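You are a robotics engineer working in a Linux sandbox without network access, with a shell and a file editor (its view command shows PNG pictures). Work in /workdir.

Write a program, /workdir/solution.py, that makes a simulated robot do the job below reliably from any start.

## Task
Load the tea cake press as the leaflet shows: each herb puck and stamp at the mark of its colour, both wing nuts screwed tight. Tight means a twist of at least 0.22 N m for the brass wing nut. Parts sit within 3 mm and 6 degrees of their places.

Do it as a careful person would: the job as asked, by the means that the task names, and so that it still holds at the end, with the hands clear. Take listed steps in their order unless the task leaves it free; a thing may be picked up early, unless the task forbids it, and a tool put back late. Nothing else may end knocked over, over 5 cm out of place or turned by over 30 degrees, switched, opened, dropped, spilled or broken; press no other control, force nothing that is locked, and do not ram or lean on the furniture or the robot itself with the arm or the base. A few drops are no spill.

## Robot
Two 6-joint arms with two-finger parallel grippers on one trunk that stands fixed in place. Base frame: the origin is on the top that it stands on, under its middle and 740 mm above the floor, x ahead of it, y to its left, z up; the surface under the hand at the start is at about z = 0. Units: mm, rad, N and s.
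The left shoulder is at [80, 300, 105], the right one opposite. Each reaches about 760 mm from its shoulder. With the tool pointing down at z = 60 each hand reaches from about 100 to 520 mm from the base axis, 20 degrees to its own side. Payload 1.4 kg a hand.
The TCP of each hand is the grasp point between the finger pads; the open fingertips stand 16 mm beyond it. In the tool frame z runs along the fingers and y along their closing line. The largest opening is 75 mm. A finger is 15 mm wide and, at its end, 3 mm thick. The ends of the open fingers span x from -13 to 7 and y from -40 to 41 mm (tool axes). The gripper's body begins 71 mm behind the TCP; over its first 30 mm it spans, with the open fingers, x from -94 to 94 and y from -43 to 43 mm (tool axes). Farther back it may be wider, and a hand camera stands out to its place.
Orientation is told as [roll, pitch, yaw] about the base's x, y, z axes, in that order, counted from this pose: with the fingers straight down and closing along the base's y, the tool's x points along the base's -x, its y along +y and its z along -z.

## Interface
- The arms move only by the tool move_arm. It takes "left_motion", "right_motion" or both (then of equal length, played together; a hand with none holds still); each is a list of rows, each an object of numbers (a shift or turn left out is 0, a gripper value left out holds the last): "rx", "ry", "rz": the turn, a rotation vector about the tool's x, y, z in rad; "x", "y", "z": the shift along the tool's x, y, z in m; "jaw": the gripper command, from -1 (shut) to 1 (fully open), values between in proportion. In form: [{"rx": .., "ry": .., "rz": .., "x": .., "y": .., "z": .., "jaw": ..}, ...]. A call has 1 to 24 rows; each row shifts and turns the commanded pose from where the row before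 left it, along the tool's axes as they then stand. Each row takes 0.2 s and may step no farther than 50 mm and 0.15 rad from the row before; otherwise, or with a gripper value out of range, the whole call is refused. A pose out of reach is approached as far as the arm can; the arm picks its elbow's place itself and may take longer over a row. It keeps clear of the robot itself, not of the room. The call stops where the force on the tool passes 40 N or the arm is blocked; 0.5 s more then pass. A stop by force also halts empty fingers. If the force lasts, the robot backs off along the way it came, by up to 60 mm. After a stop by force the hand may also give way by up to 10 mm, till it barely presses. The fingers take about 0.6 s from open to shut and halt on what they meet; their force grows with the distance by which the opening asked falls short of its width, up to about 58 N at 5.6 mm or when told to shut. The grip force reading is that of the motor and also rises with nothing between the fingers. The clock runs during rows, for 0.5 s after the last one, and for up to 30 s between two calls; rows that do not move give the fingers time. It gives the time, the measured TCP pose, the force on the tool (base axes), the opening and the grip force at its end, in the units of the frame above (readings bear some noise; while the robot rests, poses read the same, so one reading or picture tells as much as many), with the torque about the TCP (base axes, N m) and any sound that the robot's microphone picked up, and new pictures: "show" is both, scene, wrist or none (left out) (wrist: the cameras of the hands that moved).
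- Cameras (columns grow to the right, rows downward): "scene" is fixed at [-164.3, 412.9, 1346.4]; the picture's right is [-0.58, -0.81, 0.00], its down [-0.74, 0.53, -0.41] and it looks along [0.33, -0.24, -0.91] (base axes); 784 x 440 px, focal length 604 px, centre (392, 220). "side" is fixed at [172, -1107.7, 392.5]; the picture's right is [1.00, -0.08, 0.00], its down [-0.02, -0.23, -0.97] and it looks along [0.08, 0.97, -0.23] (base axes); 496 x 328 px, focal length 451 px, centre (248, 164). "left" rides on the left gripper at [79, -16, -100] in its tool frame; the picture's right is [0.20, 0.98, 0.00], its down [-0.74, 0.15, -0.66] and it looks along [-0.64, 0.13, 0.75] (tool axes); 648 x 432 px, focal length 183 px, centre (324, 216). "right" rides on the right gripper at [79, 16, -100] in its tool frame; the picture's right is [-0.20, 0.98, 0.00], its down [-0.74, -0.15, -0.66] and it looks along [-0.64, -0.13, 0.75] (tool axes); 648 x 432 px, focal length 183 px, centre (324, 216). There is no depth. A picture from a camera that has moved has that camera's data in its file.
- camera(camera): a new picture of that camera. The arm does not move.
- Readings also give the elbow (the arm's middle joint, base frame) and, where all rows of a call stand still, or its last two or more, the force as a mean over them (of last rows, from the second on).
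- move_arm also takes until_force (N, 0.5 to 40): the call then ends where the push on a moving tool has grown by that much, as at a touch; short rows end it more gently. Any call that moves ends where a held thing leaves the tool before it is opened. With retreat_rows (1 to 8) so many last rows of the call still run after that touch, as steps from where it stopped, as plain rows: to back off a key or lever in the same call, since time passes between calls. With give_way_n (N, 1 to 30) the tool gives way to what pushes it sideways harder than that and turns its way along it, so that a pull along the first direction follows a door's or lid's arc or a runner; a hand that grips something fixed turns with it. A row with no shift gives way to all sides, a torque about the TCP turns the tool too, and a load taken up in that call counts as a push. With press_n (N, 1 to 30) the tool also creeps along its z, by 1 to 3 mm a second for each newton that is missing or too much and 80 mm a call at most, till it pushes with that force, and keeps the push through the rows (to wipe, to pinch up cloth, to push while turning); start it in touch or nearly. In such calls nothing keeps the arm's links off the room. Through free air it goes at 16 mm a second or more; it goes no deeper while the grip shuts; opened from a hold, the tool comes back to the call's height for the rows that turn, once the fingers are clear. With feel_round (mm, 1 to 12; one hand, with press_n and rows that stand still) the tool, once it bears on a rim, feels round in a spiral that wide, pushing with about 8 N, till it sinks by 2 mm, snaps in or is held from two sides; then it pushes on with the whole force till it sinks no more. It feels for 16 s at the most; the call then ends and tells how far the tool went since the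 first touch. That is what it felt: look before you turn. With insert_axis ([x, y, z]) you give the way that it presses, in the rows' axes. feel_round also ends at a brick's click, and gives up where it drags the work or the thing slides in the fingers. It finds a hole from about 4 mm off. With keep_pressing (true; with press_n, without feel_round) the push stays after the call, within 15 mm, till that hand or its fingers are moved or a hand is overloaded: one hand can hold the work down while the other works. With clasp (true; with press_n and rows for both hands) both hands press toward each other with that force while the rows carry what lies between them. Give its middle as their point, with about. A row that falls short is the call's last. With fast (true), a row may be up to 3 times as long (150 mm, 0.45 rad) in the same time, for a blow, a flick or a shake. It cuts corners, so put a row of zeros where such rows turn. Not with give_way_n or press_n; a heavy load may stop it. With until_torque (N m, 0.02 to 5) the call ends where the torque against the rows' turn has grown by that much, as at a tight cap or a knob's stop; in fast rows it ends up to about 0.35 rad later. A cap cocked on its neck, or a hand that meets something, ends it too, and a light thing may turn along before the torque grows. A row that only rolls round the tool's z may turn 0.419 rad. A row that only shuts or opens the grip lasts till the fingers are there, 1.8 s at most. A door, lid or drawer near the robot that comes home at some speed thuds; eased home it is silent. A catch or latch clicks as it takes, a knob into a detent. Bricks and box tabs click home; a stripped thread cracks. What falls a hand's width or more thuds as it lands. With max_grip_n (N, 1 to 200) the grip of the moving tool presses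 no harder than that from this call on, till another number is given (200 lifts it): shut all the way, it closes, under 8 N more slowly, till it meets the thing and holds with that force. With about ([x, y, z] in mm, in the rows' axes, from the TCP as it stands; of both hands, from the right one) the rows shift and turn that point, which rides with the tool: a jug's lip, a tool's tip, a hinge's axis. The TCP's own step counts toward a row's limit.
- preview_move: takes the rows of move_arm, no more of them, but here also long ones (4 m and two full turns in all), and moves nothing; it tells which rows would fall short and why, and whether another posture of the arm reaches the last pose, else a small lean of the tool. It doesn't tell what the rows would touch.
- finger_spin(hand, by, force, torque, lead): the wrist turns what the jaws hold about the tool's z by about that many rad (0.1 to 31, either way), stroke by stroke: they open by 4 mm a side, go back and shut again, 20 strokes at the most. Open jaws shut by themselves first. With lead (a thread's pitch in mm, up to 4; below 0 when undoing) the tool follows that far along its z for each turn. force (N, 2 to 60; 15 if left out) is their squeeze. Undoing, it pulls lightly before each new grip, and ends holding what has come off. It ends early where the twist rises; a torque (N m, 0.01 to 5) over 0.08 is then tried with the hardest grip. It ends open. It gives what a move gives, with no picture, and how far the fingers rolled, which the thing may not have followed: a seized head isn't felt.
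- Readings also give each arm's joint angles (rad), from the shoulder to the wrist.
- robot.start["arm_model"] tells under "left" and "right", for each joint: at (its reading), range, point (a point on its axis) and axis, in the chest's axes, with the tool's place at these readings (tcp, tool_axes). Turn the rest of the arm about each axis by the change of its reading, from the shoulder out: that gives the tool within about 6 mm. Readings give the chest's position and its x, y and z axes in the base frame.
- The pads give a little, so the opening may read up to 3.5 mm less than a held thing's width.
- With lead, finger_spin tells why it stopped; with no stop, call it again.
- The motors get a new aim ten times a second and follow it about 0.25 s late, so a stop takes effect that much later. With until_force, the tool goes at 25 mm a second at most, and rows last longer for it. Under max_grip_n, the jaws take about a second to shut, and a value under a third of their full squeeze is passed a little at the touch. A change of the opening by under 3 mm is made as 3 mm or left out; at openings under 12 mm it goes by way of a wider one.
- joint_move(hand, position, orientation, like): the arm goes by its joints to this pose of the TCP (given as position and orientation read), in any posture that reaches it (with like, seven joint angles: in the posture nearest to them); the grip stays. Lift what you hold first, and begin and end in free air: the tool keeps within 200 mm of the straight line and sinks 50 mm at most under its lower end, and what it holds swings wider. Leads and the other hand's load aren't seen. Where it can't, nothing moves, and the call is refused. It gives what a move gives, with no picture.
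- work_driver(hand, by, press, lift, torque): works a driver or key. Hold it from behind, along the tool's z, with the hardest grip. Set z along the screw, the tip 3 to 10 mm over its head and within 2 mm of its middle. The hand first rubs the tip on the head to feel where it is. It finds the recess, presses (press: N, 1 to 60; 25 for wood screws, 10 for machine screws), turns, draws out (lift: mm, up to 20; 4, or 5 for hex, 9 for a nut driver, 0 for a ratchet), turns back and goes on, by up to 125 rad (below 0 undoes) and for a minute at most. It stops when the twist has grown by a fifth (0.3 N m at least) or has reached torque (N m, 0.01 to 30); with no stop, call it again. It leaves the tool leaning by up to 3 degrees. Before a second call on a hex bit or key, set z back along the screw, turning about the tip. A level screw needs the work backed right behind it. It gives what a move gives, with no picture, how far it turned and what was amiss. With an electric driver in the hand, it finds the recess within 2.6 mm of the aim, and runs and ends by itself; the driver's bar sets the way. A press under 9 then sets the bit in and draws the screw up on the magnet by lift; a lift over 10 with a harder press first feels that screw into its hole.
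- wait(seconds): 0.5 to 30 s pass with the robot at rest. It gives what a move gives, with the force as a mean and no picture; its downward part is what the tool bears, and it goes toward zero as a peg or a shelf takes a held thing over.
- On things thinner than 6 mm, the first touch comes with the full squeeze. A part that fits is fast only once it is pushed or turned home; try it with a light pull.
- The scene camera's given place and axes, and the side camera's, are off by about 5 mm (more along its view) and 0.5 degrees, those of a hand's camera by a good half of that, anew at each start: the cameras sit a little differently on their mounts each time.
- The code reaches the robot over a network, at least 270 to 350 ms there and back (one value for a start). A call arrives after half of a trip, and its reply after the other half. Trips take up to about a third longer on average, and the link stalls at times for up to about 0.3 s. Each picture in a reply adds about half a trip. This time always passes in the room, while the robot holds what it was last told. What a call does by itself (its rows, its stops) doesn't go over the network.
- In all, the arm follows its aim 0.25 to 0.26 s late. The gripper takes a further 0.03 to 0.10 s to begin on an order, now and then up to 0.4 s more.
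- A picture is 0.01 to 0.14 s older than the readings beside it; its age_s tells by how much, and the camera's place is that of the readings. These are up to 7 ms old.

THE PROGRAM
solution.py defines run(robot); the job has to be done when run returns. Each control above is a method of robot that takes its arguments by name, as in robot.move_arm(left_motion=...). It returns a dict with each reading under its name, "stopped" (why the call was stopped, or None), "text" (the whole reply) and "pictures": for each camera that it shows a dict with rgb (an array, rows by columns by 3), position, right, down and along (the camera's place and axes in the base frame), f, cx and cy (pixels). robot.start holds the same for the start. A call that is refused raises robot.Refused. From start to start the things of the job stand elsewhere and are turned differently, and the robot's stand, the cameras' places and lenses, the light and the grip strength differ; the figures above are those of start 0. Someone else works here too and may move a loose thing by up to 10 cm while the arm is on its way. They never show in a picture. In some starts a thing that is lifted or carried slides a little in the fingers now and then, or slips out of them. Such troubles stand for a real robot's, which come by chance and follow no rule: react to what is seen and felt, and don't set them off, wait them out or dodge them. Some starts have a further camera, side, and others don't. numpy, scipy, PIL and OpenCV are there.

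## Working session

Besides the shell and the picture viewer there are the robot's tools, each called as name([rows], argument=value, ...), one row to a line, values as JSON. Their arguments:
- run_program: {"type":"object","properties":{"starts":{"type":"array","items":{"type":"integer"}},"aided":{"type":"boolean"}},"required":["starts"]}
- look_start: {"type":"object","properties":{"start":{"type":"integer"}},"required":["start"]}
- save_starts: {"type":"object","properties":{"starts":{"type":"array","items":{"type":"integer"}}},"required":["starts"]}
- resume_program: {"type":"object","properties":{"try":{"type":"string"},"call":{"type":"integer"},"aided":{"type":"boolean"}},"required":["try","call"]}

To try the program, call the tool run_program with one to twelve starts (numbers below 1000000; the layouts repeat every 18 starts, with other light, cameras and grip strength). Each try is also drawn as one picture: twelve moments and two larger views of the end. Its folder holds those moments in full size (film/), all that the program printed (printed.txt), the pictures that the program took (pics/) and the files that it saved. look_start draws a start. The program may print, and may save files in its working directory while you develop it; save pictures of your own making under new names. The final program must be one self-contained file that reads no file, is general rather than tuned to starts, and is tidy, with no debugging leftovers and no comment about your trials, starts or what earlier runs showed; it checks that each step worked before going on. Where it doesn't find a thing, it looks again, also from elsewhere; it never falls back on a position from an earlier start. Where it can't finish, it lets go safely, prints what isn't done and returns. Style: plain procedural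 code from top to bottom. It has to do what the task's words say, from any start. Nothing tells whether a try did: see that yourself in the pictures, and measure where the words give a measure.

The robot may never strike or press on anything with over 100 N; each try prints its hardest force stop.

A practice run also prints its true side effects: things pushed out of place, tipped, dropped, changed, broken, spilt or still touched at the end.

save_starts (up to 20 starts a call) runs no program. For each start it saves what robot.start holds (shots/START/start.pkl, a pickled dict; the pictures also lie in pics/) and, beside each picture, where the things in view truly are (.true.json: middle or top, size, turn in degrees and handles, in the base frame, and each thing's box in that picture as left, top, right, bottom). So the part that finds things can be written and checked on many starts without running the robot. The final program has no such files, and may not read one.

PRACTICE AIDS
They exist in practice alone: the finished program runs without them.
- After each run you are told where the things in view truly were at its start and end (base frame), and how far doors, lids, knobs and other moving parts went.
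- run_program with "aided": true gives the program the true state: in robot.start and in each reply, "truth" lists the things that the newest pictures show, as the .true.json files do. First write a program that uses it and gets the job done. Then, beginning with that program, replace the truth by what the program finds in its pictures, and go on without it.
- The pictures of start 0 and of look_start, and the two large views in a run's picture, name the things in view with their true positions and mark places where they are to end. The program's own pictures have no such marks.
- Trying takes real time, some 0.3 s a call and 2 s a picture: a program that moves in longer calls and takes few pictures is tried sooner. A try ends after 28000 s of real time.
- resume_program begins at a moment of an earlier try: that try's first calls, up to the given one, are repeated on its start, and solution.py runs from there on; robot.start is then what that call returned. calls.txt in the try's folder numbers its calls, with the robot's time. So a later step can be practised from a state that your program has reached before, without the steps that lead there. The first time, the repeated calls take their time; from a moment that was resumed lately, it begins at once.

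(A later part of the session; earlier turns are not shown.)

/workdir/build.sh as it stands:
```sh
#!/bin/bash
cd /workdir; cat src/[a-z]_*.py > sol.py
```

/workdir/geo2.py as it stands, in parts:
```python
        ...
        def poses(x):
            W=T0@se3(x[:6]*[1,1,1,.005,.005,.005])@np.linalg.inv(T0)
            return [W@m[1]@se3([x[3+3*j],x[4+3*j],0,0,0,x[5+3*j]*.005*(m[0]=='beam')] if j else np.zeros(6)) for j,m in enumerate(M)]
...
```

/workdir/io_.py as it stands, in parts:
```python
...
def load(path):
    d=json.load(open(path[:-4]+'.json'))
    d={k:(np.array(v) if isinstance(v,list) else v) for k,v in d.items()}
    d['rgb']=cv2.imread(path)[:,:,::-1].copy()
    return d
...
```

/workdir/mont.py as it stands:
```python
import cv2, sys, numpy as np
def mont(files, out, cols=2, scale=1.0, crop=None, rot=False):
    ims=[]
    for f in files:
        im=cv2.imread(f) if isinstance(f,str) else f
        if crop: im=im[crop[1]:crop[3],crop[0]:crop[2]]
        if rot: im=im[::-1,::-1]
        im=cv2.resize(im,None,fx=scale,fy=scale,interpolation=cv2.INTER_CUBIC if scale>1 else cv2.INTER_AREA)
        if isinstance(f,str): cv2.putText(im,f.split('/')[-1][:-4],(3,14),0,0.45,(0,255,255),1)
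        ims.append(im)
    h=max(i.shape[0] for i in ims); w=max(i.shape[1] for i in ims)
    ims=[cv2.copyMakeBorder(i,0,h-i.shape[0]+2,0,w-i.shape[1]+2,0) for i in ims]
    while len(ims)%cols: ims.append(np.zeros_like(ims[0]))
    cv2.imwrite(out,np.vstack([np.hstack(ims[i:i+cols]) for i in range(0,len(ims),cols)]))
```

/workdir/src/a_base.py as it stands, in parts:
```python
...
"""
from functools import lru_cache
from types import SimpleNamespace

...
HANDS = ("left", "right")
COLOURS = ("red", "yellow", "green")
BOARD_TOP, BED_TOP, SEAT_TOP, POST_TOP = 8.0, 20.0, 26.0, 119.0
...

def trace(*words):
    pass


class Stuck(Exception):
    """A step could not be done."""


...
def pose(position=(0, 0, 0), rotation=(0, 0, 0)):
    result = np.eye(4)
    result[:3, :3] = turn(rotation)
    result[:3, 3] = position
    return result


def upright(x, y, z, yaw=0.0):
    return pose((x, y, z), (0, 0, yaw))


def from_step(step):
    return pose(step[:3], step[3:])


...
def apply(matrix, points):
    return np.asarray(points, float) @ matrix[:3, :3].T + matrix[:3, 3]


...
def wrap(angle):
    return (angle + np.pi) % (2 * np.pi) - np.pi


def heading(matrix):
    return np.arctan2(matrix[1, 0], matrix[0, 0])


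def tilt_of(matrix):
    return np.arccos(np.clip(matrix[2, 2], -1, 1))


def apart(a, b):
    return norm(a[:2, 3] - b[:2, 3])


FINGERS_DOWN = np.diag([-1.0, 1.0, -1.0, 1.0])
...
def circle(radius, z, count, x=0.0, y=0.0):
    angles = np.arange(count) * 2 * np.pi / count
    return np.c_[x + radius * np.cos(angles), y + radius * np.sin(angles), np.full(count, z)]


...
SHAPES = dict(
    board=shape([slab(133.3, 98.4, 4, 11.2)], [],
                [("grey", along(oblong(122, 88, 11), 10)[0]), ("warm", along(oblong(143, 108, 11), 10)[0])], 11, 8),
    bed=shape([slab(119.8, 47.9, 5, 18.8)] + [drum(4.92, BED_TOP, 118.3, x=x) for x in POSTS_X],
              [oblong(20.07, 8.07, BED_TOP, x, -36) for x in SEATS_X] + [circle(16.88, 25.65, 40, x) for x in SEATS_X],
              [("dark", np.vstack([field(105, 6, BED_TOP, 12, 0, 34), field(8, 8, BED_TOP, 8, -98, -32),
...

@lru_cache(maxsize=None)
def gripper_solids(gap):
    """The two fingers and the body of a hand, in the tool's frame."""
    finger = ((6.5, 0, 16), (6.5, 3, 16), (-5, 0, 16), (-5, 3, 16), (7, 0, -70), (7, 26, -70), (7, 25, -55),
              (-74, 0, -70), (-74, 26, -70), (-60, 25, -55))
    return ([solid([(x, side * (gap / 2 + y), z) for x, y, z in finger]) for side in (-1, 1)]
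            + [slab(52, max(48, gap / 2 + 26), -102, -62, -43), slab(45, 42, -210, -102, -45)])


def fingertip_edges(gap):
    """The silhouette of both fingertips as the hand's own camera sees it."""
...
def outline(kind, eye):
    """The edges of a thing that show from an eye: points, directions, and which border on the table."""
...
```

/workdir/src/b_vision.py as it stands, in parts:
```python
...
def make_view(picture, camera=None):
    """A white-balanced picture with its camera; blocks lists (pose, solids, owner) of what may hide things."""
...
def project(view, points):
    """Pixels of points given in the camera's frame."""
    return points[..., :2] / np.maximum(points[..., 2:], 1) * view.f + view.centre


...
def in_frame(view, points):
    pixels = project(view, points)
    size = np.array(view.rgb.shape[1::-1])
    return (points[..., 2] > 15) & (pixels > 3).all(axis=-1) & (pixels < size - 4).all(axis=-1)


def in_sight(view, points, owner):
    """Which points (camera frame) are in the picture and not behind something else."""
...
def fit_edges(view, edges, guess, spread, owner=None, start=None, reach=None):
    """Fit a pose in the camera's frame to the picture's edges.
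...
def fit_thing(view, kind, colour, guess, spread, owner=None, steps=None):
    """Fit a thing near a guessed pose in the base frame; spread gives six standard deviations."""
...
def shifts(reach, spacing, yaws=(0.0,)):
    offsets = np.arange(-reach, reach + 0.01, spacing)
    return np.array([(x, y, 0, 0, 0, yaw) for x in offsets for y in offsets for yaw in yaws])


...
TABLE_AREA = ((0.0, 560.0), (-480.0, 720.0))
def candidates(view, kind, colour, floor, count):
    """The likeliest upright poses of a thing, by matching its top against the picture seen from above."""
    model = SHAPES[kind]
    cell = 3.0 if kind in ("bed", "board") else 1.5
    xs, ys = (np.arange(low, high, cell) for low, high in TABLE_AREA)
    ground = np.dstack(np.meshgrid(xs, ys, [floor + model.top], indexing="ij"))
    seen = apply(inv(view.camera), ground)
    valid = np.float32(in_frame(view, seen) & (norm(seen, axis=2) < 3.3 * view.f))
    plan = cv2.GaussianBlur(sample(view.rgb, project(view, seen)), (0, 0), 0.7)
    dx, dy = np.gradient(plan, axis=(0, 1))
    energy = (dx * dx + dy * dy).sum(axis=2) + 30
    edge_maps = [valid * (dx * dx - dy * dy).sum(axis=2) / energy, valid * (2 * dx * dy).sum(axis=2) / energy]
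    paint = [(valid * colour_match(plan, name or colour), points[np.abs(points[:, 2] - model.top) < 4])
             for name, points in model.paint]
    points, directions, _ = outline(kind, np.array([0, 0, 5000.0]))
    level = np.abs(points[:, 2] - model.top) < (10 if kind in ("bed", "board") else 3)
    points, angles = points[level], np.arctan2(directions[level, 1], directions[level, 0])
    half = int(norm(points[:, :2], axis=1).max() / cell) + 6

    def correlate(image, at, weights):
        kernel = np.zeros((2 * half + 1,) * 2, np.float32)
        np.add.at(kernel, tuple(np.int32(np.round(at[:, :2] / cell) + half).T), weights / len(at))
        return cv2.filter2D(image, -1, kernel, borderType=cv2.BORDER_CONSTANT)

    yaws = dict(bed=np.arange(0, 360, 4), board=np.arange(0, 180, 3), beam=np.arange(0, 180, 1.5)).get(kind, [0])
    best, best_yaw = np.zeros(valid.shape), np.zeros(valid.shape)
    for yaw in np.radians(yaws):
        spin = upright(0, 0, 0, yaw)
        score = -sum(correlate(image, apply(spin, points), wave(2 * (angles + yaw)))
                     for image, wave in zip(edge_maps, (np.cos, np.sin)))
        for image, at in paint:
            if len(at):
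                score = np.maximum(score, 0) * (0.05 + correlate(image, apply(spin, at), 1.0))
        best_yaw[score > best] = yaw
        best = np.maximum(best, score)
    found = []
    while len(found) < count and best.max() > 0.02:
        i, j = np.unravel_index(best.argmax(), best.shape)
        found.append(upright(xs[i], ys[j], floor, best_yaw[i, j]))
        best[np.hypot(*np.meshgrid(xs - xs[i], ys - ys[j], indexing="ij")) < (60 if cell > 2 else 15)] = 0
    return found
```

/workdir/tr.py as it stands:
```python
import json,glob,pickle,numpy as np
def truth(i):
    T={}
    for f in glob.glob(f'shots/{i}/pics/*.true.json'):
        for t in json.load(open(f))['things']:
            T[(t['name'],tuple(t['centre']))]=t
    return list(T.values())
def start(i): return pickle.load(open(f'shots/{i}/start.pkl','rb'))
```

```bash
cd /workdir; cat > src/c_arms.py <<'EOF'


# ---------------------------------------------------------------- the arms and their errors

JOINTS = [0, 1, 3, 4, 5, 6]
OFFSET_SPREAD = np.radians([0.8, 0.8, 0.8, 2.4, 2.4, 2.4])
PLAY_SPREAD = np.radians([0.15, 0.12, 0.15, 0.25, 0.25, 0.25])
MOUNT_SPREAD = np.array([2.5, 2.5, 2.5, 0.005, 0.005, 0.005])


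def read_pose(reply, hand):
    roll, pitch, yaw = reply[hand + "_orientation"]
    return pose(reply[hand + "_position"], (0, 0, yaw)) @ pose(rotation=(0, pitch, 0)) \
        @ pose(rotation=(roll, 0, 0)) @ FINGERS_DOWN


def make_arm(start, hand, slot):
    """An arm's geometry and state. offsets, play and mount are its places in the filter's vector."""
    model, chest = start["arm_model"][hand], np.array(start["chest position"])
    points, axes = np.array(model["point"])[JOINTS] + chest, np.array(model["axis"])[JOINTS]
    axes /= norm(axes, axis=1, keepdims=True)
    twists = np.zeros((6, 4, 4))
    twists[:, :3, :3], twists[:, :3, 3] = np.cross(np.eye(3), axes[:, None]), np.cross(points, axes)
    tool = read_pose(start, hand)
    angles = np.array(start[hand + "_joint angles"])[JOINTS]
    return SimpleNamespace(hand=hand, points=points, axes=axes, twists=twists, at=angles, tool=tool,
                           limits=np.array(model["range"])[JOINTS], foot=pose((*points[0, :2], 0)),
                           camera=inv(tool) @ make_view(start["pictures"][hand]).camera,
                           offsets=np.arange(6) + slot, play=np.arange(6, 12) + slot, mount=np.arange(12, 18) + slot,
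                           angles=angles, read=tool, gap=start[hand + "_finger_gap"], part=None, grip=None)


def forward(arm, angles):
    """The tool's poses and Jacobians for rows of joint angles."""
    turned = (np.atleast_2d(angles) - arm.at)[:, :, None, None]
    joints = np.eye(4) + np.sin(turned) * arm.twists + (1 - np.cos(turned)) * (arm.twists @ arm.twists)
    frames = [joints[:, 0]]
    for k in range(1, 6):
        frames.append(frames[-1] @ joints[:, k])
    tools, frames = frames[-1] @ arm.tool, np.stack(frames, axis=1)
    axes = (frames[..., :3, :3] @ arm.axes[..., None])[..., 0]
    points = (frames[..., :3, :3] @ arm.points[..., None])[..., 0] + frames[..., :3, 3]
    return tools, np.concatenate([np.cross(axes, tools[:, None, :3, 3] - points), axes], axis=2).transpose(0, 2, 1)


def bearing(arm, places):
    """The direction from the arm's foot to poses."""
    return np.arctan2(places[..., 1, 3] - arm.foot[1, 3], places[..., 0, 3] - arm.foot[0, 3])


def inverse(arm, tools):
    """Joint angles for tool poses, and how far each set stays inside the joints' ranges."""
    tools = np.reshape(tools, (-1, 4, 4))
    angles = np.tile([0.0, 0.2, 1.1, 1.3, 1.57, 0.0], (len(tools), 1))
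    angles[:, 0] = -bearing(arm, tools)
    angles[:, 5] = wrap(np.arctan2(-tools[:, 1, 0], -tools[:, 0, 0]) + angles[:, 0])
    scale = np.array([1, 1, 1, 200, 200, 200])[:, None]
    for _ in range(14):
        now, slopes = forward(arm, angles)
        twist = np.cross(now[:, :3, :3], tools[:, :3, :3], axis=1).sum(axis=2) / 2
        misses, slopes = np.c_[tools[:, :3, 3] - now[:, :3, 3], twist][..., None] * scale, slopes * scale
        if np.abs(misses).max() < 0.01:
            break
        across = slopes.transpose(0, 2, 1)
        steps = np.linalg.solve(across @ slopes + 30 * np.eye(6), across @ misses)[..., 0]
        angles += steps * 0.5 / np.maximum(np.abs(steps).max(axis=1, keepdims=True), 0.5)
    room = np.minimum(angles - arm.limits[:, 0], arm.limits[:, 1] - angles).min(axis=1)
    return angles, np.where(np.abs(misses).max(axis=(1, 2)) < 0.5, room, -1.0)


def make_job(robot):
    """The state of the job. guess and doubt are the mean and the covariance of the Kalman filter:
    each arm's joint offsets, joint play and camera mount, then x, y and yaw of each landmark."""
    parts = [SimpleNamespace(kind=kind, colour=colour, place=None, seated=False, missed=0)
             for kind, colours in (("ring", [None] * 3), ("puck", COLOURS), ("stamp", COLOURS), ("beam", [None]),
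                                   ("collar", [None] * 2), ("nut", [None] * 2)) for colour in colours]
    landmarks = [SimpleNamespace(kind=kind, colour=None, place=None, slot=np.arange(3) + 36 + 3 * i, missed=0)
                 for i, kind in enumerate(("bed", "board", "board"))]
    spread = np.r_[np.tile(np.r_[OFFSET_SPREAD, PLAY_SPREAD, MOUNT_SPREAD], 2), np.ones(9)]
    return SimpleNamespace(robot=robot, reply=robot.start, parts=parts, landmarks=landmarks, bed=landmarks[0],
                           arms=[make_arm(robot.start, hand, 18 * i) for i, hand in enumerate(HANDS)],
                           guess=np.zeros(45), doubt=np.diag(spread ** 2))


def joint_error(job, arm):
    return job.guess[arm.offsets] + job.guess[arm.play]


def tool_of(job, arm):
    """Where the tool truly is, as far as the filter knows."""
    return forward(arm, arm.angles + joint_error(job, arm))[0][0]


def mount_of(job, arm):
    return arm.camera @ from_step(job.guess[arm.mount])


def note(job, reply):
    """Take in a reply's readings. What is known of a joint's play fades as the joint turns."""
    job.reply = reply
    for arm in job.arms:
        arm.read, arm.gap = read_pose(reply, arm.hand), reply[arm.hand + "_finger_gap"]
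        angles = inverse(arm, arm.read)[0][0]
        kept = np.ones(len(job.guess))
        kept[arm.play] = np.exp(-np.abs(angles - arm.angles) / 0.3 - 0.05 * (np.abs(angles - arm.angles).max() > 0.001))
        job.guess, job.doubt = kept * job.guess, kept[:, None] * job.doubt * kept
        job.doubt[arm.play, arm.play] += (1 - kept[arm.play] ** 2) * PLAY_SPREAD ** 2
        arm.angles = angles


def carried(place, origin, twists):
    """The steps of a thing, in its own frame, that twists (shift at origin, turn) in the outer frame give it."""
    back = place[:3, :3].T
    return np.vstack([back @ (twists[:3] + np.cross(twists[3:], place[:3, 3] - origin, axis=0)), back @ twists[3:]])


def mount_slopes(job, arm, place):
    """How a thing at this pose (tool frame) seems to step as the filter's values grow."""
    slopes = np.zeros((6, len(job.guess)))
    slopes[:, arm.mount] = -carried(inv(mount_of(job, arm)) @ place, np.zeros(3), np.eye(6))
    return slopes


def landmark_slopes(job, arm, landmark):
    tools, jacobians = forward(arm, arm.angles + joint_error(job, arm))
    slopes = mount_slopes(job, arm, inv(tools[0]) @ landmark.place)
    slopes[:, arm.offsets] = slopes[:, arm.play] = -carried(landmark.place, tools[0, :3, 3], jacobians[0])
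    slopes[:, landmark.slot] = carried(landmark.place, landmark.place[:3, 3], np.eye(6)[:, [0, 1, 5]])
    return slopes


def learn(job, slopes, spread, fit):
    """Update the filter by a fit that began at the filter's own prediction, with this covariance."""
    pull, information = job.doubt @ slopes.T, 0.3 * fit.information
    job.guess = job.guess + pull @ np.linalg.solve(spread, fit.step)
    job.doubt = job.doubt - pull @ np.linalg.solve(np.eye(6) + information @ spread, information) @ pull.T
    job.doubt = (job.doubt + job.doubt.T) / 2
    for landmark in job.landmarks:
        if landmark.place is not None:
            x, y, yaw = job.guess[landmark.slot]
            landmark.place = upright(x, y, 0, yaw)


def set_landmark(job, landmark, place):
    landmark.place, landmark.missed = upright(*place[:2, 3], 0, heading(place)), 0
    job.guess[landmark.slot] = *place[:2, 3], heading(place)
    job.doubt[landmark.slot], job.doubt[:, landmark.slot] = 0, 0
    job.doubt[landmark.slot, landmark.slot] = np.square((10, 10, 0.03))
EOF
cat > src/d_look.py <<'EOF'


# ---------------------------------------------------------------- keeping track of things

RADIUS = dict(ring=23.0, puck=17.5, stamp=18.0, beam=14.0, collar=11.0, nut=14.0, bed=48.0, board=98.0)
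GOOD_FIT = 0.45


def floor_at(job, place):
    """The height of the board or the table under a pose."""
    return BOARD_TOP if any(board.place is not None and (np.abs((inv(board.place) @ place)[:2, 3]) < (132, 97)).all()
                            for board in job.landmarks[1:]) else 0.0


def hand_view(job, arm):
    """The hand camera's newest picture, with all that may hide things in it."""
    view = make_view(job.reply["pictures"][arm.hand])
    aim(job, arm, view)
    return view


def aim(job, arm, view):
    view.camera = tool_of(job, arm) @ mount_of(job, arm)
    view.blocks = []
    for each in job.arms:
        tool = tool_of(job, each)
        view.blocks.append((tool, gripper_solids(round(each.gap)), None))
        if each.part is not None:
            each.part.place = tool @ each.grip
    view.blocks += [(thing.place, SHAPES[thing.kind].solids, thing) for thing in job.parts + [job.bed]
                    if thing.place is not None and apart(thing.place, view.camera) < 450]


def shown(view, thing):
    """The share of a thing's outline that should show in a view."""
    place = inv(view.camera) @ thing.place
    points = outline(thing.kind, inv(place)[:3, 3])[0]
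    return in_sight(view, apply(place, points), thing).mean() if len(points) else 0.0


def learn_mount(job, arm, view):
    """Find how the camera sits on the hand from the fingertips in its picture."""
    slopes = mount_slopes(job, arm, np.eye(4))
    spread = slopes @ job.doubt @ slopes.T + np.diag(np.square([0.1, 0.1, 0.1, 0.002, 0.002, 0.002]))
    view.blocks = []
    fit = fit_edges(view, lambda eye: fingertip_edges(arm.gap), inv(mount_of(job, arm)), spread)
    trace("mount", arm.hand, fit.support, fit.step)
    if fit.support > 0.6:
        learn(job, slopes, spread, fit)
    aim(job, arm, view)


def sight_landmark(job, arm, view, landmark):
    """Correct the filter by a landmark's edges. Tells whether the landmark was where it should be."""
    slopes = landmark_slopes(job, arm, landmark)
    spread = slopes @ job.doubt @ slopes.T + np.diag(np.square([0.1, 0.1, 0.1, 0.001, 0.001, 0.0005]))
    guess = inv(view.camera) @ landmark.place
    fit = fit_edges(view, lambda eye: outline(landmark.kind, eye), guess, spread, landmark)
    surprise = fit.step @ np.linalg.solve(spread, fit.step)
    trace("landmark", landmark.kind, fit.support, fit.visible, surprise, fit.step)
    if fit.support < 0.5:
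        return False
    learn(job, slopes, spread, fit)
    aim(job, arm, view)
    return True


def sight_part(job, view, part):
    """Refit a part that stands somewhere. Tells whether it is still there."""
    fit = fit_thing(view, part.kind, part.colour, part.place, (2.5, 2.5, 1.0, 0.02, 0.02, 0.06), part)
    trace("part", part.kind, part.colour, fit.support, fit.paint, fit.visible, fit.step)
    if fit.quality > GOOD_FIT:
        part.place, part.missed = fit.place, 0
    return fit.quality > GOOD_FIT


def fit_candidate(job, view, kind, colour, guess):
    """Fit a part to a spot that the search gave for a part on a board."""
    ray = guess[:3, 3] + (0, 0, SHAPES[kind].top) - view.camera[:3, 3]
    guess = pose(ray * (floor_at(job, guess) - BOARD_TOP) / ray[2]) @ guess
    steps = shifts(1.5, 1.5, np.arange(0, np.pi, 0.13)) if kind == "nut" else None
    return fit_thing(view, kind, colour, guess, (2.5, 2.5, 1.5, 0.04, 0.04, 0.03 if kind == "beam" else 2), steps=steps)


def overlap(kind, place, thing):
    spot = (inv(thing.place) @ place)[:2, 3]
    if thing.kind in ("beam", "bed"):
        spot[0] = max(abs(spot[0]) - 120 + RADIUS[thing.kind], 0)
    return norm(spot) < 0.8 * (RADIUS[kind] + RADIUS[thing.kind])


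def discover(job, view):
    """Search a view for the parts whose places are not known."""
    wanted = [part for part in job.parts if part.place is None]
    fits = [(fit_candidate(job, view, kind, colour, guess), kind, colour)
            for kind, colour in dict.fromkeys((part.kind, part.colour) for part in wanted)
            for guess in candidates(view, kind, colour, BOARD_TOP, 3 if colour or kind == "beam" else 8)]
    for fit, kind, colour in sorted(fits, key=lambda entry: -entry[0].quality):
        part = next((part for part in wanted if (part.kind, part.colour) == (kind, colour) and part.place is None), None)
        free = not any(overlap(kind, fit.place, thing) for thing in job.parts + [job.bed] if thing.place is not None)
        if fit.quality > 0.2:
            trace("candidate", kind, colour, fit.support, fit.paint, fit.visible, fit.place[:3, 3], free, part is not None)
        if part is not None and free and fit.quality > GOOD_FIT:
            part.place, part.missed = fit.place, 0


def discover_landmarks(job, view):
    for kind in ("bed", "board"):
        wanted = [landmark for landmark in job.landmarks if landmark.kind == kind and landmark.place is None]
        guesses = candidates(view, kind, None, 0, 4) if wanted else []
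        fits = [fit_thing(view, kind, None, guess, (8, 8, 8, 0.02, 0.02, 0.06)) for guess in guesses]
        for fit in sorted(fits, key=lambda fit: -fit.quality):
            free = all(apart(fit.place, other.place) > 140 for other in job.landmarks if other.place is not None)
            trace("landmark candidate", kind, fit.support, fit.paint, fit.place[:3, 3], free)
            if wanted and free and fit.quality > GOOD_FIT:
                set_landmark(job, wanted.pop(0), fit.place)
EOF
python - <<'EOF'
import re
s=open('/workdir/src/a_base.py').read()
s=s.replace('from types import SimpleNamespace','from functools import lru_cache\nfrom types import SimpleNamespace')
s=s.replace('def gripper_solids(gap):','@lru_cache(maxsize=None)\ndef gripper_solids(gap):')
s=s.replace('class Stuck(Exception):','def trace(*words):\n    pass\n\n\nclass Stuck(Exception):')
open('/workdir/src/a_base.py','w').write(s)
s=open('/workdir/src/b_vision.py').read()
s=s.replace('indexing="ij")) < 15] = 0','indexing="ij")) < (60 if cell > 2 else 15)] = 0')
open('/workdir/src/b_vision.py','w').write(s)
EOF
cat > dev.py <<'EOF'
import pickle,cv2,numpy as np
np.set_printoptions(precision=2,suppress=True,linewidth=170)
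def loadlog(p):
    L=pickle.load(open(p,'rb'))
    for r in L:
        for q in r.get('pictures',{}).values():
            if q['rgb'].ndim<3: q['rgb']=cv2.imdecode(q['rgb'],1)
    return L
def fmt(w):
    if isinstance(w,(float,np.floating)): return '%.2f'%w
    if isinstance(w,np.ndarray):
        if w.shape==(6,): return '['+' '.join('%.1f'%x for x in w[:3])+' | '+' '.join('%.1f'%np.degrees(x) for x in w[3:])+']'
        return '['+' '.join('%.1f'%x for x in w.ravel())+']'
    return str(w)
def show(*w): print(' '.join(map(fmt,w)))
COL=dict(hawthorn='red',chrysanthemum='yellow',mint='green',red='red',yellow='yellow',green='green')
def tt(t):
    import sol
    k=t['name'].split()[-1]
    return k,COL.get(t['name'].split()[0]) if k in('puck','stamp') else None,sol.upright(*t['centre'][:2],max(0,t['foot_top_z'][0]),np.radians(t['yaw']))
EOF
cat > t_log.py <<'EOF'
import sys,time,sol
from sol import *
from dev import *
sol.trace=show
L=loadlog(sys.argv[1]); job=make_job(SimpleNamespace(start=L[0]))
discover_landmarks(job,make_view(L[0]['pictures']['scene']))
for i,r in enumerate(L[:int(sys.argv[2])]):
    note(job,r)
    for arm in job.arms:
        if arm.hand in r['pictures']:
            t0=time.time(); print('--',i,arm.hand,arm.read[:3,3])
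            v=hand_view(job,arm)
            if i<3: learn_mount(job,arm,v)
            if i==0: continue
            for l in sorted(job.landmarks,key=lambda l:apart(l.place,tool_of(job,arm))):
                if apart(l.place,tool_of(job,arm))<300 and shown(v,l)>.2: sight_landmark(job,arm,v,l)
            for p in job.parts:
                if p.place is not None and apart(p.place,tool_of(job,arm))<40: sight_part(job,v,p)
            if arm.read[2,3]>160: discover(job,v)
            print('t %.1f'%(time.time()-t0))
T=[tt(t) for t in L[0]['truth']]
for p in job.parts+job.landmarks:
    if p.place is None: print(p.kind,p.colour,'missing'); continue
    c=[t[2] for t in T if t[:2]==(p.kind,p.colour)]
    if c:
        b=min(c,key=lambda x:apart(x,p.place)); show(p.kind,p.colour,p.place[:3,3]-b[:3,3],np.degrees(tilt_of(p.place)),np.degrees(wrap(2*(heading(p.place)-heading(b)))/2))
print(np.degrees(job.guess[0:6]),np.degrees(job.guess[18:24]))
EOF
./build.sh; python t_log.py runs/004_start14/log.pkl 6
```

```text
landmark candidate bed 0.91 0.99 [228.1 144.0 -0.3] True
landmark candidate bed 0.54 0.59 [232.0 90.0 1.1] False
landmark candidate bed 0.51 0.56 [224.2 197.8 -1.3] False
landmark candidate bed 0.24 0.28 [299.5 149.9 -0.3] False
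landmark candidate board 0.78 0.89 [237.4 -141.6 4.3] True
landmark candidate board 0.59 0.68 [261.5 455.8 11.0] True
landmark candidate board 0.37 0.64 [232.8 -64.3 24.6] False
landmark candidate board 0.35 0.50 [240.5 -216.9 12.6] False
-- 0 left [386.6 452.6 129.4]
mount left 0.98 [2.1 -3.9 -5.0 | 0.2 -0.1 -0.1]
-- 0 right [ 399.9 -297.7  130.4]
mount right 0.95 [0.3 0.0 5.7 | -0.0 0.1 0.0]
-- 2 left [267.6 457.5 174.8]
mount left 0.99 [-0.0 -0.0 -0.0 | 0.0 -0.0 -0.1]
landmark board 0.91 0.79 5.92 [-8.2 7.6 -0.7 | 3.4 -1.1 -1.6]
candidate puck green 0.99 0.92 1.00 [274.1 470.6 6.7] True True
candidate puck red 0.97 0.91 1.00 [307.0 368.8 6.9] True True
candidate ring None 0.90 1.00 1.00 [219.4 435.1 6.6] True True
candidate puck yellow 0.88 0.97 1.00 [270.5 530.7 8.5] True True
candidate beam None 0.83 1.00 1.00 [348.8 463.4 7.1] True True
candidate ring None 0.77 1.00 1.00 [198.5 539.6 8.2] True True
candidate beam None 0.69 0.99 1.00 [344.0 482.7 7.8] False False
candidate beam None 0.63 1.00 1.00 [351.5 448.4 10.1] False False
candidate nut None 0.51 0.69 1.00 [267.4 540.0 7.5] False True
candidate nut None 0.41 0.67 1.00 [280.5 529.4 7.1] False True
candidate puck yellow 0.36 0.73 1.00 [261.9 523.3 8.5] False False
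candidate collar None 0.35 0.68 1.00 [221.5 423.1 7.9] False True
candidate nut None 0.34 1.00 1.00 [266.7 520.1 8.1] False True
candidate ring None 0.34 1.00 1.00 [262.9 515.8 7.8] False True
candidate collar None 0.31 0.80 1.00 [185.1 568.2 -0.2] True True
candidate ring None 0.31 0.93 1.00 [355.9 362.0 7.5] False True
candidate collar None 0.31 0.81 1.00 [201.5 538.1 7.7] False True
candidate collar None 0.30 0.74 1.00 [314.0 509.7 7.7] True True
candidate puck green 0.30 0.68 1.00 [274.6 478.3 7.3] False False
candidate ring None 0.29 0.95 1.00 [202.3 521.2 8.6] False True
candidate ring None 0.27 1.00 1.00 [297.6 372.9 8.2] False True
candidate ring None 0.25 1.00 1.00 [271.1 463.9 7.0] False True
candidate collar None 0.25 0.66 1.00 [205.6 443.4 8.1] False True
candidate puck red 0.38 0.42 1.00 [302.1 383.6 8.1] False False
candidate collar None 0.23 0.79 1.00 [190.2 539.7 7.3] False True
candidate puck red 0.37 0.40 1.00 [288.7 365.4 8.3] False False
candidate collar None 0.20 1.00 1.00 [220.3 439.3 7.9] False True
t 8.6
-- 3 left [267.2 456.1 121.5]
landmark board 0.99 0.50 1.97 [-0.5 0.3 -0.1 | 0.5 0.2 -0.1]
part puck green 0.98 0.92 1.00 [1.3 1.7 -0.5 | -0.2 -0.5 -1.3]
t 0.1
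-- 4 left [186.9 540.6  87.2]
part ring None 0.83 1.00 1.00 [0.5 -0.8 0.1 | 0.8 -0.7 1.9]
t 0.1
-- 5 left [299.4 376.7  88.7]
landmark board 0.95 0.69 2.30 [0.9 -3.1 0.8 | -0.2 -0.2 0.1]
part puck red 0.97 0.92 1.00 [4.4 1.8 -0.8 | 0.2 0.2 -1.6]
t 0.1
ring None [7.4 -2.9 -1.4] 0.72 -88.81
ring None [10.1 -4.2 0.3] 0.44 -13.86
ring None missing
puck red [11.6 -3.7 -1.9] 0.72 70.09
puck yellow [9.5 -5.3 0.5] 1.00 62.99
puck green [10.6 -2.9 -1.7] 0.56 -2.17
stamp red missing
stamp yellow missing
stamp green missing
beam None [7.8 -6.6 -0.9] 1.41 -1.09
collar None missing
collar None missing
nut None missing
nut None missing
bed None [-6.9 11.0 0.0] 0.00 -0.52
board None [-32.6 -593.6 0.0] 0.00 -12.46
board None [10.6 -5.1 0.0] 0.00 -0.56
[-0.5  -0.41 -0.1  -2.51 -2.5   1.39] [0. 0. 0. 0. 0. 0.]
```

```bash
cd /workdir; python - <<'EOF'
s=open('/workdir/src/b_vision.py').read()
old=s[s.index('    cell = 3.0 if kind'):s.index('    plan = cv2.GaussianBlur')]
new='''    cell = 3.0 if kind in ("bed", "board", "beam") else 1.5
    sight = view.f * (3.3 if kind in ("bed", "board") else 2.3)
    xs, ys = (np.arange(max(low, eye - 0.8 * sight), min(high, eye + 0.8 * sight), cell)
              for (low, high), eye in zip(TABLE_AREA, view.camera[:2, 3]))
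    ground = np.dstack(np.meshgrid(xs, ys, [floor + model.top], indexing="ij"))
    seen = apply(inv(view.camera), ground)
    valid = np.float32(in_frame(view, seen) & (norm(seen, axis=2) < sight))
'''
s=s.replace(old,new).replace('beam=np.arange(0, 180, 1.5)','beam=np.arange(0, 180, 2)').replace('(60 if cell > 2 else 15)','(60 if kind in ("bed", "board") else 15)')
open('/workdir/src/b_vision.py','w').write(s)
EOF
cat >> dev.py <<'EOF'
def overlay(job,view,rgb,z=2):
    import sol
    im=cv2.resize(rgb[:,:,::-1],None,fx=z,fy=z,interpolation=cv2.INTER_CUBIC)
    for t in job.parts+job.landmarks:
        if t.place is None: continue
        pl=np.linalg.inv(view.camera)@t.place
        P=sol.outline(t.kind,np.linalg.inv(pl)[:3,3])[0]
        if not len(P): continue
        P=sol.apply(pl,P); P=P[sol.in_sight(view,P,t)]
        for u in (sol.project(view,P)+.5)*z-.5: cv2.circle(im,(int(u[0]*16),int(u[1]*16)),12,(255,0,255),-1,cv2.LINE_AA,4)
    return im
EOF
./build.sh; sed -i "s/            print('t %.1f'%(time.time()-t0))/            print('t %.1f'%(time.time()-t0)); cv2.imwrite(f'v\/o{i}.png',overlay(job,v,r['pictures'][arm.hand]['rgb']))/" t_log.py; python t_log.py runs/004_start14/log.pkl 30 | grep -v "candidate" | cut -c1-120
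```

```text
-- 0 left [386.6 452.6 129.4]
mount left 0.98 [2.1 -3.9 -5.0 | 0.2 -0.1 -0.1]
-- 0 right [ 399.9 -297.7  130.4]
mount right 0.95 [0.3 0.0 5.7 | -0.0 0.1 0.0]
-- 2 left [267.6 457.5 174.8]
mount left 0.99 [-0.0 -0.0 -0.0 | 0.0 -0.0 -0.1]
landmark board 0.91 0.79 5.92 [-8.2 7.6 -0.7 | 3.4 -1.1 -1.6]
t 1.7
-- 3 left [267.2 456.1 121.5]
landmark board 0.99 0.50 1.97 [-0.5 0.3 -0.1 | 0.5 0.2 -0.1]
part puck green 0.98 0.92 1.00 [1.3 1.7 -0.4 | -0.2 -0.5 -1.1]
t 0.1
-- 4 left [186.9 540.6  87.2]
part ring None 0.83 1.00 1.00 [0.5 -0.8 0.1 | 0.8 -0.6 1.9]
t 0.1
-- 5 left [299.4 376.7  88.7]
landmark board 0.95 0.69 2.30 [0.9 -3.1 0.8 | -0.2 -0.2 0.1]
part puck red 0.97 0.93 1.00 [4.3 2.2 -1.0 | 0.3 0.4 -0.6]
t 0.1
-- 6 left [213.  435.8  89.6]
landmark board 0.94 0.61 3.43 [-1.4 0.1 -0.0 | -0.0 0.3 -0.3]
part ring None 0.56 1.00 1.00 [2.4 -3.0 -0.3 | -1.0 -1.4 -1.2]
t 0.1
-- 7 left [261.5 538.7  85.8]
landmark board 0.94 0.47 1.07 [0.8 0.6 0.3 | 0.0 -0.1 0.0]
part puck yellow 0.86 0.97 1.00 [1.9 -0.1 -0.4 | -0.0 -0.1 -0.0]
t 0.1
-- 8 left [230.6 355.9  88.9]
landmark board 0.97 0.57 1.13 [-0.2 0.7 0.3 | 0.0 0.0 0.2]
t 0.0
-- 9 left [264.2 474.9  87.9]
landmark board 0.97 0.53 2.20 [-0.7 -0.9 -0.2 | -0.1 -0.1 -0.2]
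part puck green 0.98 0.89 1.00 [1.4 -1.3 -0.3 | 0.1 -0.1 1.3]
t 0.1
-- 10 left [341.8 471.1  87.1]
landmark board 0.98 0.47 1.83 [0.8 -0.4 0.6 | 0.0 -0.1 0.1]
part beam None 0.38 1.00 0.78 [2.6 -5.9 0.9 | -4.8 2.0 0.4]
t 0.1
-- 13 right [ 253.4 -162.1  175.9]
landmark board 0.88 0.83 5.45 [8.8 -11.1 6.3 | -2.7 -3.5 0.9]
t 0.8
-- 14 right [ 249.5 -163.5  119.7]
landmark board 0.84 0.74 11.66 [0.4 1.1 -2.0 | 0.1 -0.1 0.2]
part stamp red 0.88 0.82 1.00 [-2.1 -2.0 -1.3 | 0.5 -0.3 2.3]
t 0.1
-- 15 right [ 277.4 -196.3   88. ]
landmark board 0.88 0.69 5.07 [-1.7 -0.4 -0.6 | 0.0 0.0 0.1]
part stamp red 0.92 0.80 1.00 [-0.1 -3.0 -1.2 | -0.1 1.3 2.2]
t 0.1
-- 16 right [ 295.6 -259.    87.8]
landmark board 0.82 0.51 4.74 [1.4 -1.6 -0.6 | 0.0 0.3 -0.2]
part stamp yellow 0.83 0.94 1.00 [-3.5 -2.3 -1.6 | 0.7 0.5 -3.5]
t 0.1
-- 17 right [305.9 -56.3  86.9]
landmark board 0.81 0.50 2.66 [-0.7 -1.6 0.2 | 0.1 0.2 -0.3]
landmark bed 0.78 0.30 6.74 [-14.7 9.5 -1.5 | 0.1 0.3 0.5]
t 0.1
-- 18 right [ 171.6 -157.8   89.7]
landmark board 0.55 0.59 5.50 [0.3 1.2 -1.4 | 0.4 0.1 0.4]
part collar None 0.85 1.00 1.00 [-3.5 1.6 -0.8 | -0.4 -0.9 -0.6]
part collar None 0.90 1.00 1.00 [-3.9 1.7 -1.1 | -0.0 -0.6 -0.4]
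t 0.1
-- 19 right [ 174.1 -201.4   87.4]
landmark board 0.57 0.43 1.35 [-0.3 0.8 -0.8 | 0.2 0.0 0.1]
part collar None 0.84 1.00 1.00 [1.7 -0.6 -0.2 | -0.2 -0.2 0.1]
t 0.1
-- 20 right [228.6 -34.7  87.2]
landmark board 0.77 0.48 1.83 [0.8 0.9 -0.4 | 0.0 -0.2 -0.0]
landmark bed 0.51 0.40 2.18 [-0.1 0.2 -0.6 | -0.1 0.1 -0.0]
part nut None 0.31 0.53 1.00 [-2.6 1.0 -0.3 | -0.2 -0.1 1.0]
t 0.1
-- 21 right [ 229.1 -226.3   90.9]
landmark board 0.72 0.86 6.29 [-0.3 2.0 0.6 | 0.4 0.1 -0.1]
t 0.1
-- 23 left [231.7 135.1 167.6]
landmark bed 0.16 0.88 8.59 [-2.8 -6.4 -1.3 | -0.3 0.2 0.6]
landmark board 0.85 0.60 26.61 [-0.1 -27.2 2.9 | -0.7 0.4 0.9]
t 0.5
-- 24 left [235.  131.4 166.3]
landmark bed 0.94 0.91 35.35 [-2.4 -4.0 -2.5 | 0.3 -0.1 -0.6]
landmark board 0.57 0.31 8.93 [-0.1 -1.2 1.1 | -0.3 0.2 0.2]
t 0.3
-- 25 left [234.8 133.4 163.5]
landmark bed 0.95 0.80 8.84 [-0.4 -1.9 -0.5 | 0.1 0.1 -0.2]
landmark board 0.94 0.64 7.33 [-0.5 -0.7 1.3 | -0.1 0.3 0.1]
t 0.3
ring None [11.5 -3.6 -1.9] 4.28 -88.73
ring None [10.1 -4.2 0.3] 0.46 -14.16
ring None [179.4 -357.6 -7.6] 2.19 -88.26
puck red [11.6 -3.7 -1.9] 0.65 66.65
puck yellow [11.5 -5.3 -0.6] 1.74 70.15
puck green [11.8 -4.3 -2.0] 0.70 -1.29
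stamp red [-19.4 -0.7 -3.3] 1.29 -79.55
stamp yellow [-18.0 0.5 -2.8] 0.40 20.62
stamp green [-10.0 -10.3 0.7] 0.32 38.54
beam None [7.8 -6.5 -0.9] 1.37 -1.13
collar None [-17.1 1.2 -1.7] 1.71 55.27
collar None [-15.5 1.6 -2.7] 0.43 85.61
nut None [-8.4 -16.6 0.1] 0.38 -88.75
nut None missing
bed None [1.0 -9.1 0.0] 0.00 -2.62
board None [-33.6 -610.4 0.0] 0.00 -14.74
board None [17.7 -13.9 0.0] 0.00 -2.64
[ 1.95 -0.14 -0.42 -2.18 -2.43  1.72] [-1.64  0.03  1.24  2.22  1.46  1.59]
```

View /workdir/v/o2.png

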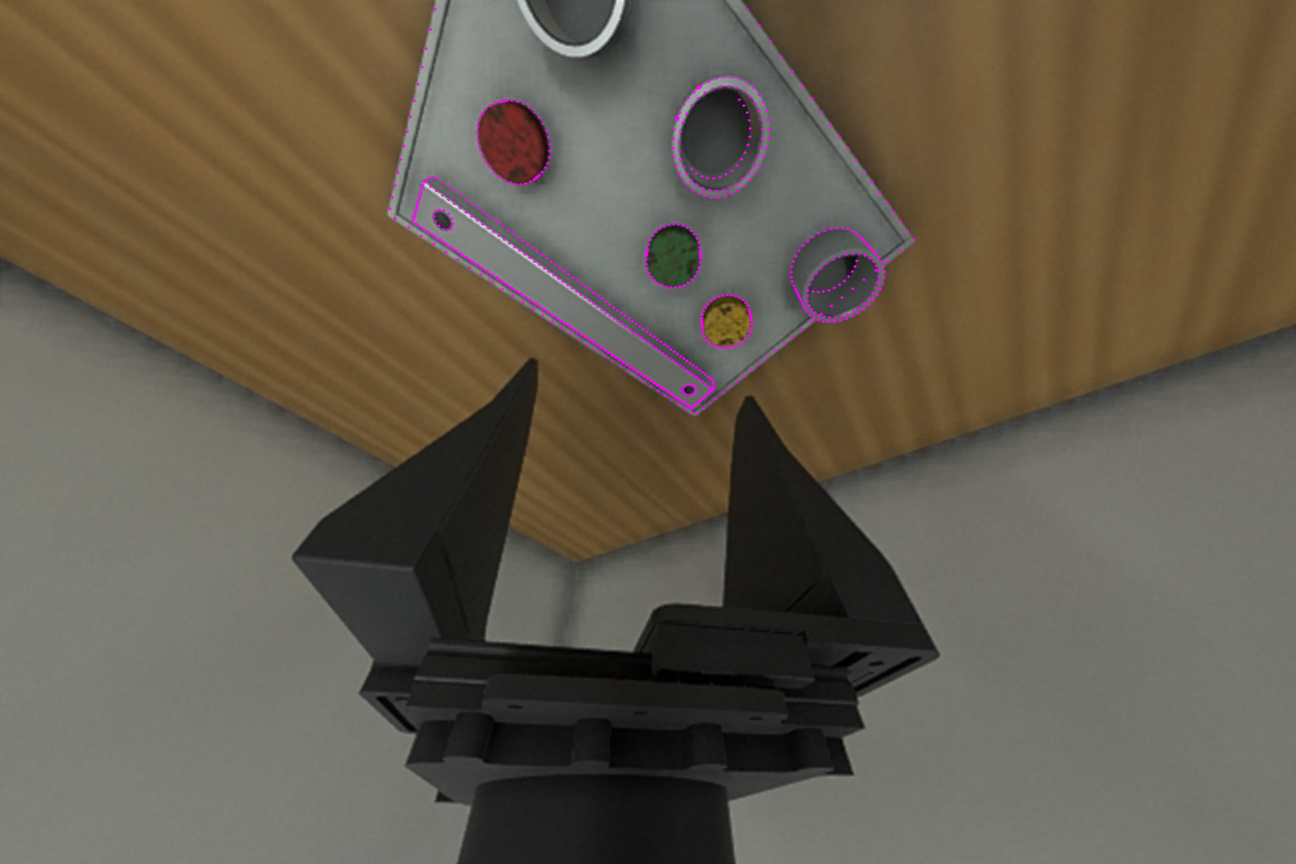

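```bash
cd /workdir; python -c "
import mont; mont.mont(['v/o13.png','v/o18.png','v/o20.png','v/o23.png'],'v/m.png',2,0.72,crop=(100,0,1200,620))"
```

```text
(no output)
```

View /workdir/v/m.png

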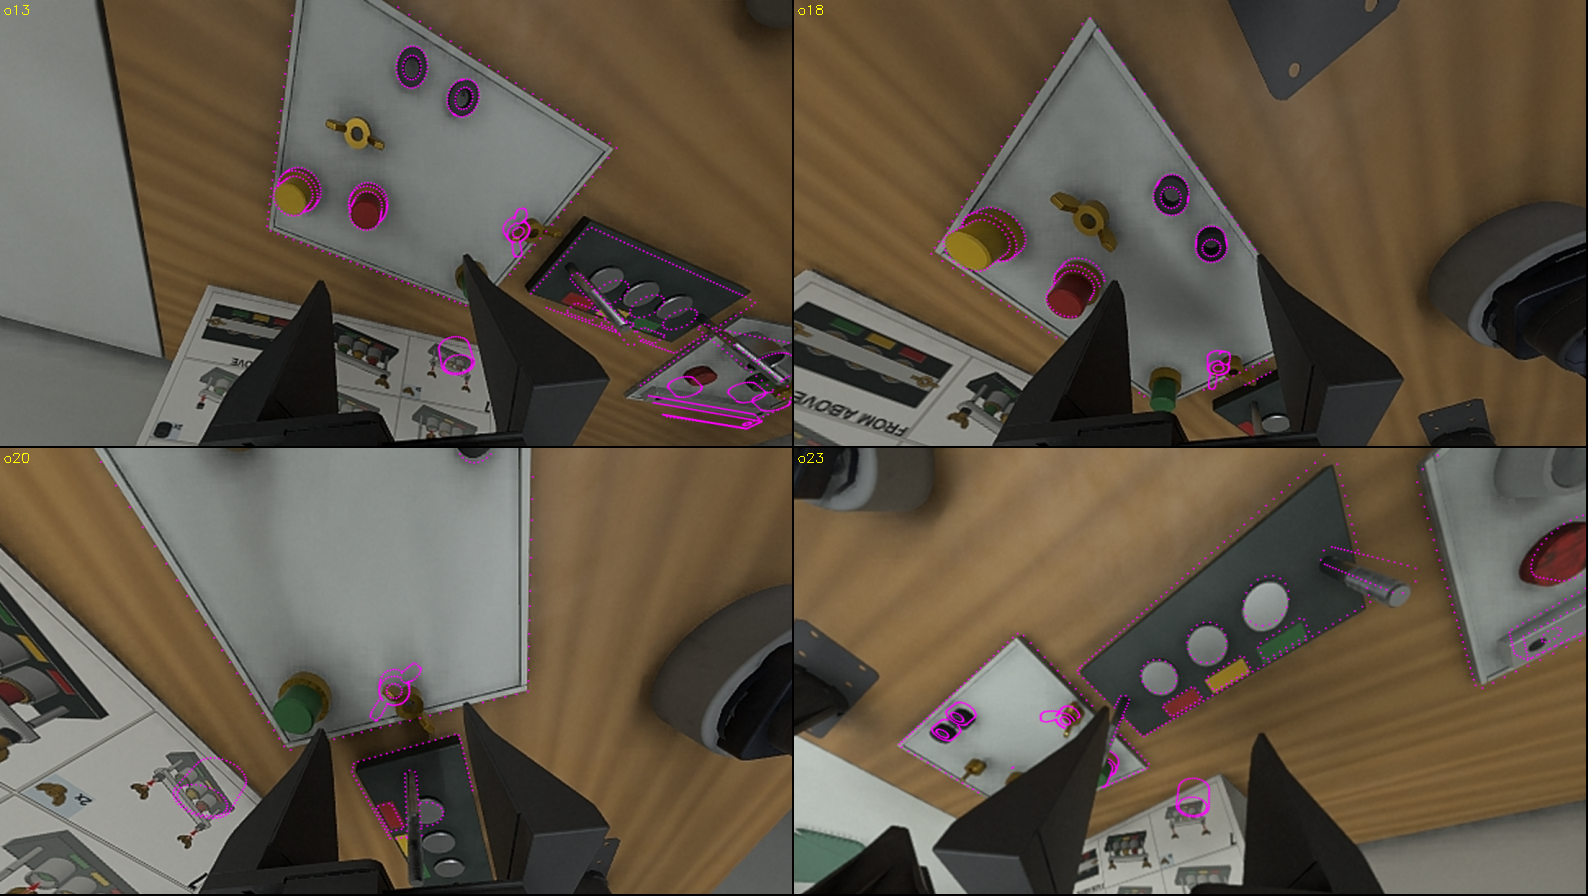

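```bash
cd /workdir; python - <<'EOF'
import tr,collections
S=collections.defaultdict(set)
for i in range(18):
    for t in tr.truth(i):
        S[t['name']].add(tuple(t['size']))
for k,v in S.items(): print(k,v)
EOF
python - <<'EOF'
import sys; sys.path.insert(0,'/workdir')
from dev import *
import mont
L=loadlog('/workdir/runs/004_start14/log.pkl')
ims=[]
for i,c in ((13,(200,92)),(14,None),(21,None),(20,None),(18,None),(15,None)):
    ims.append(L[i]['pictures']['right']['rgb'][:,:,::-1])
mont.mont(ims,'/workdir/v/m.png',3,1.2,crop=(130,0,560,280))
EOF
```

```text
press bed {(240.0, 96.0, 119.0)}
mould ring {(44.0, 44.0, 34.0)}
hawthorn puck {(35.0, 35.0, 16.0)}
red stamp {(36.0, 36.0, 38.0)}
chrysanthemum puck {(35.0, 35.0, 16.0)}
yellow stamp {(36.0, 36.0, 38.0)}
mint puck {(35.0, 35.0, 16.0)}
green stamp {(36.0, 36.0, 38.0)}
press beam {(236.0, 28.0, 14.0)}
black collar {(21.0, 21.0, 14.0)}
brass wing nut {(48.0, 19.0, 24.0)}
stamp board {(270.0, 200.0, 11.0)}
mould board {(270.0, 200.0, 11.0)}
press leaflet {(420.0, 193.0, 265.0)}
```

View /workdir/v/m.png

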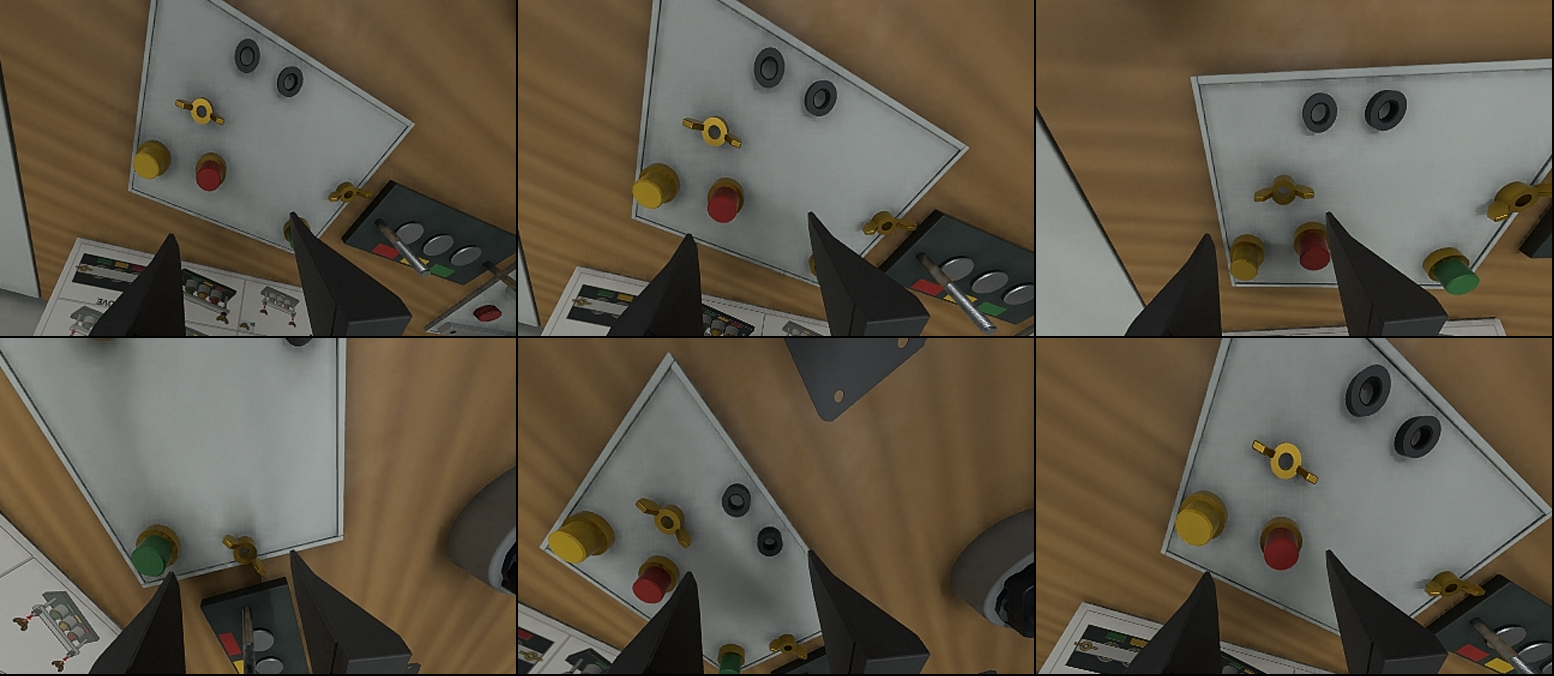

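```bash
cd /workdir; python -c "
import mont,cv2
a=cv2.imread('v/o13.png');b=cv2.imread('v/o2.png')
mont.mont([a[100:400,440:760],a[100:400,760:1080],b[130:430,370:690],b[130:430,640:960]],'v/m.png',2,2)"
```

```text
(no output)
```

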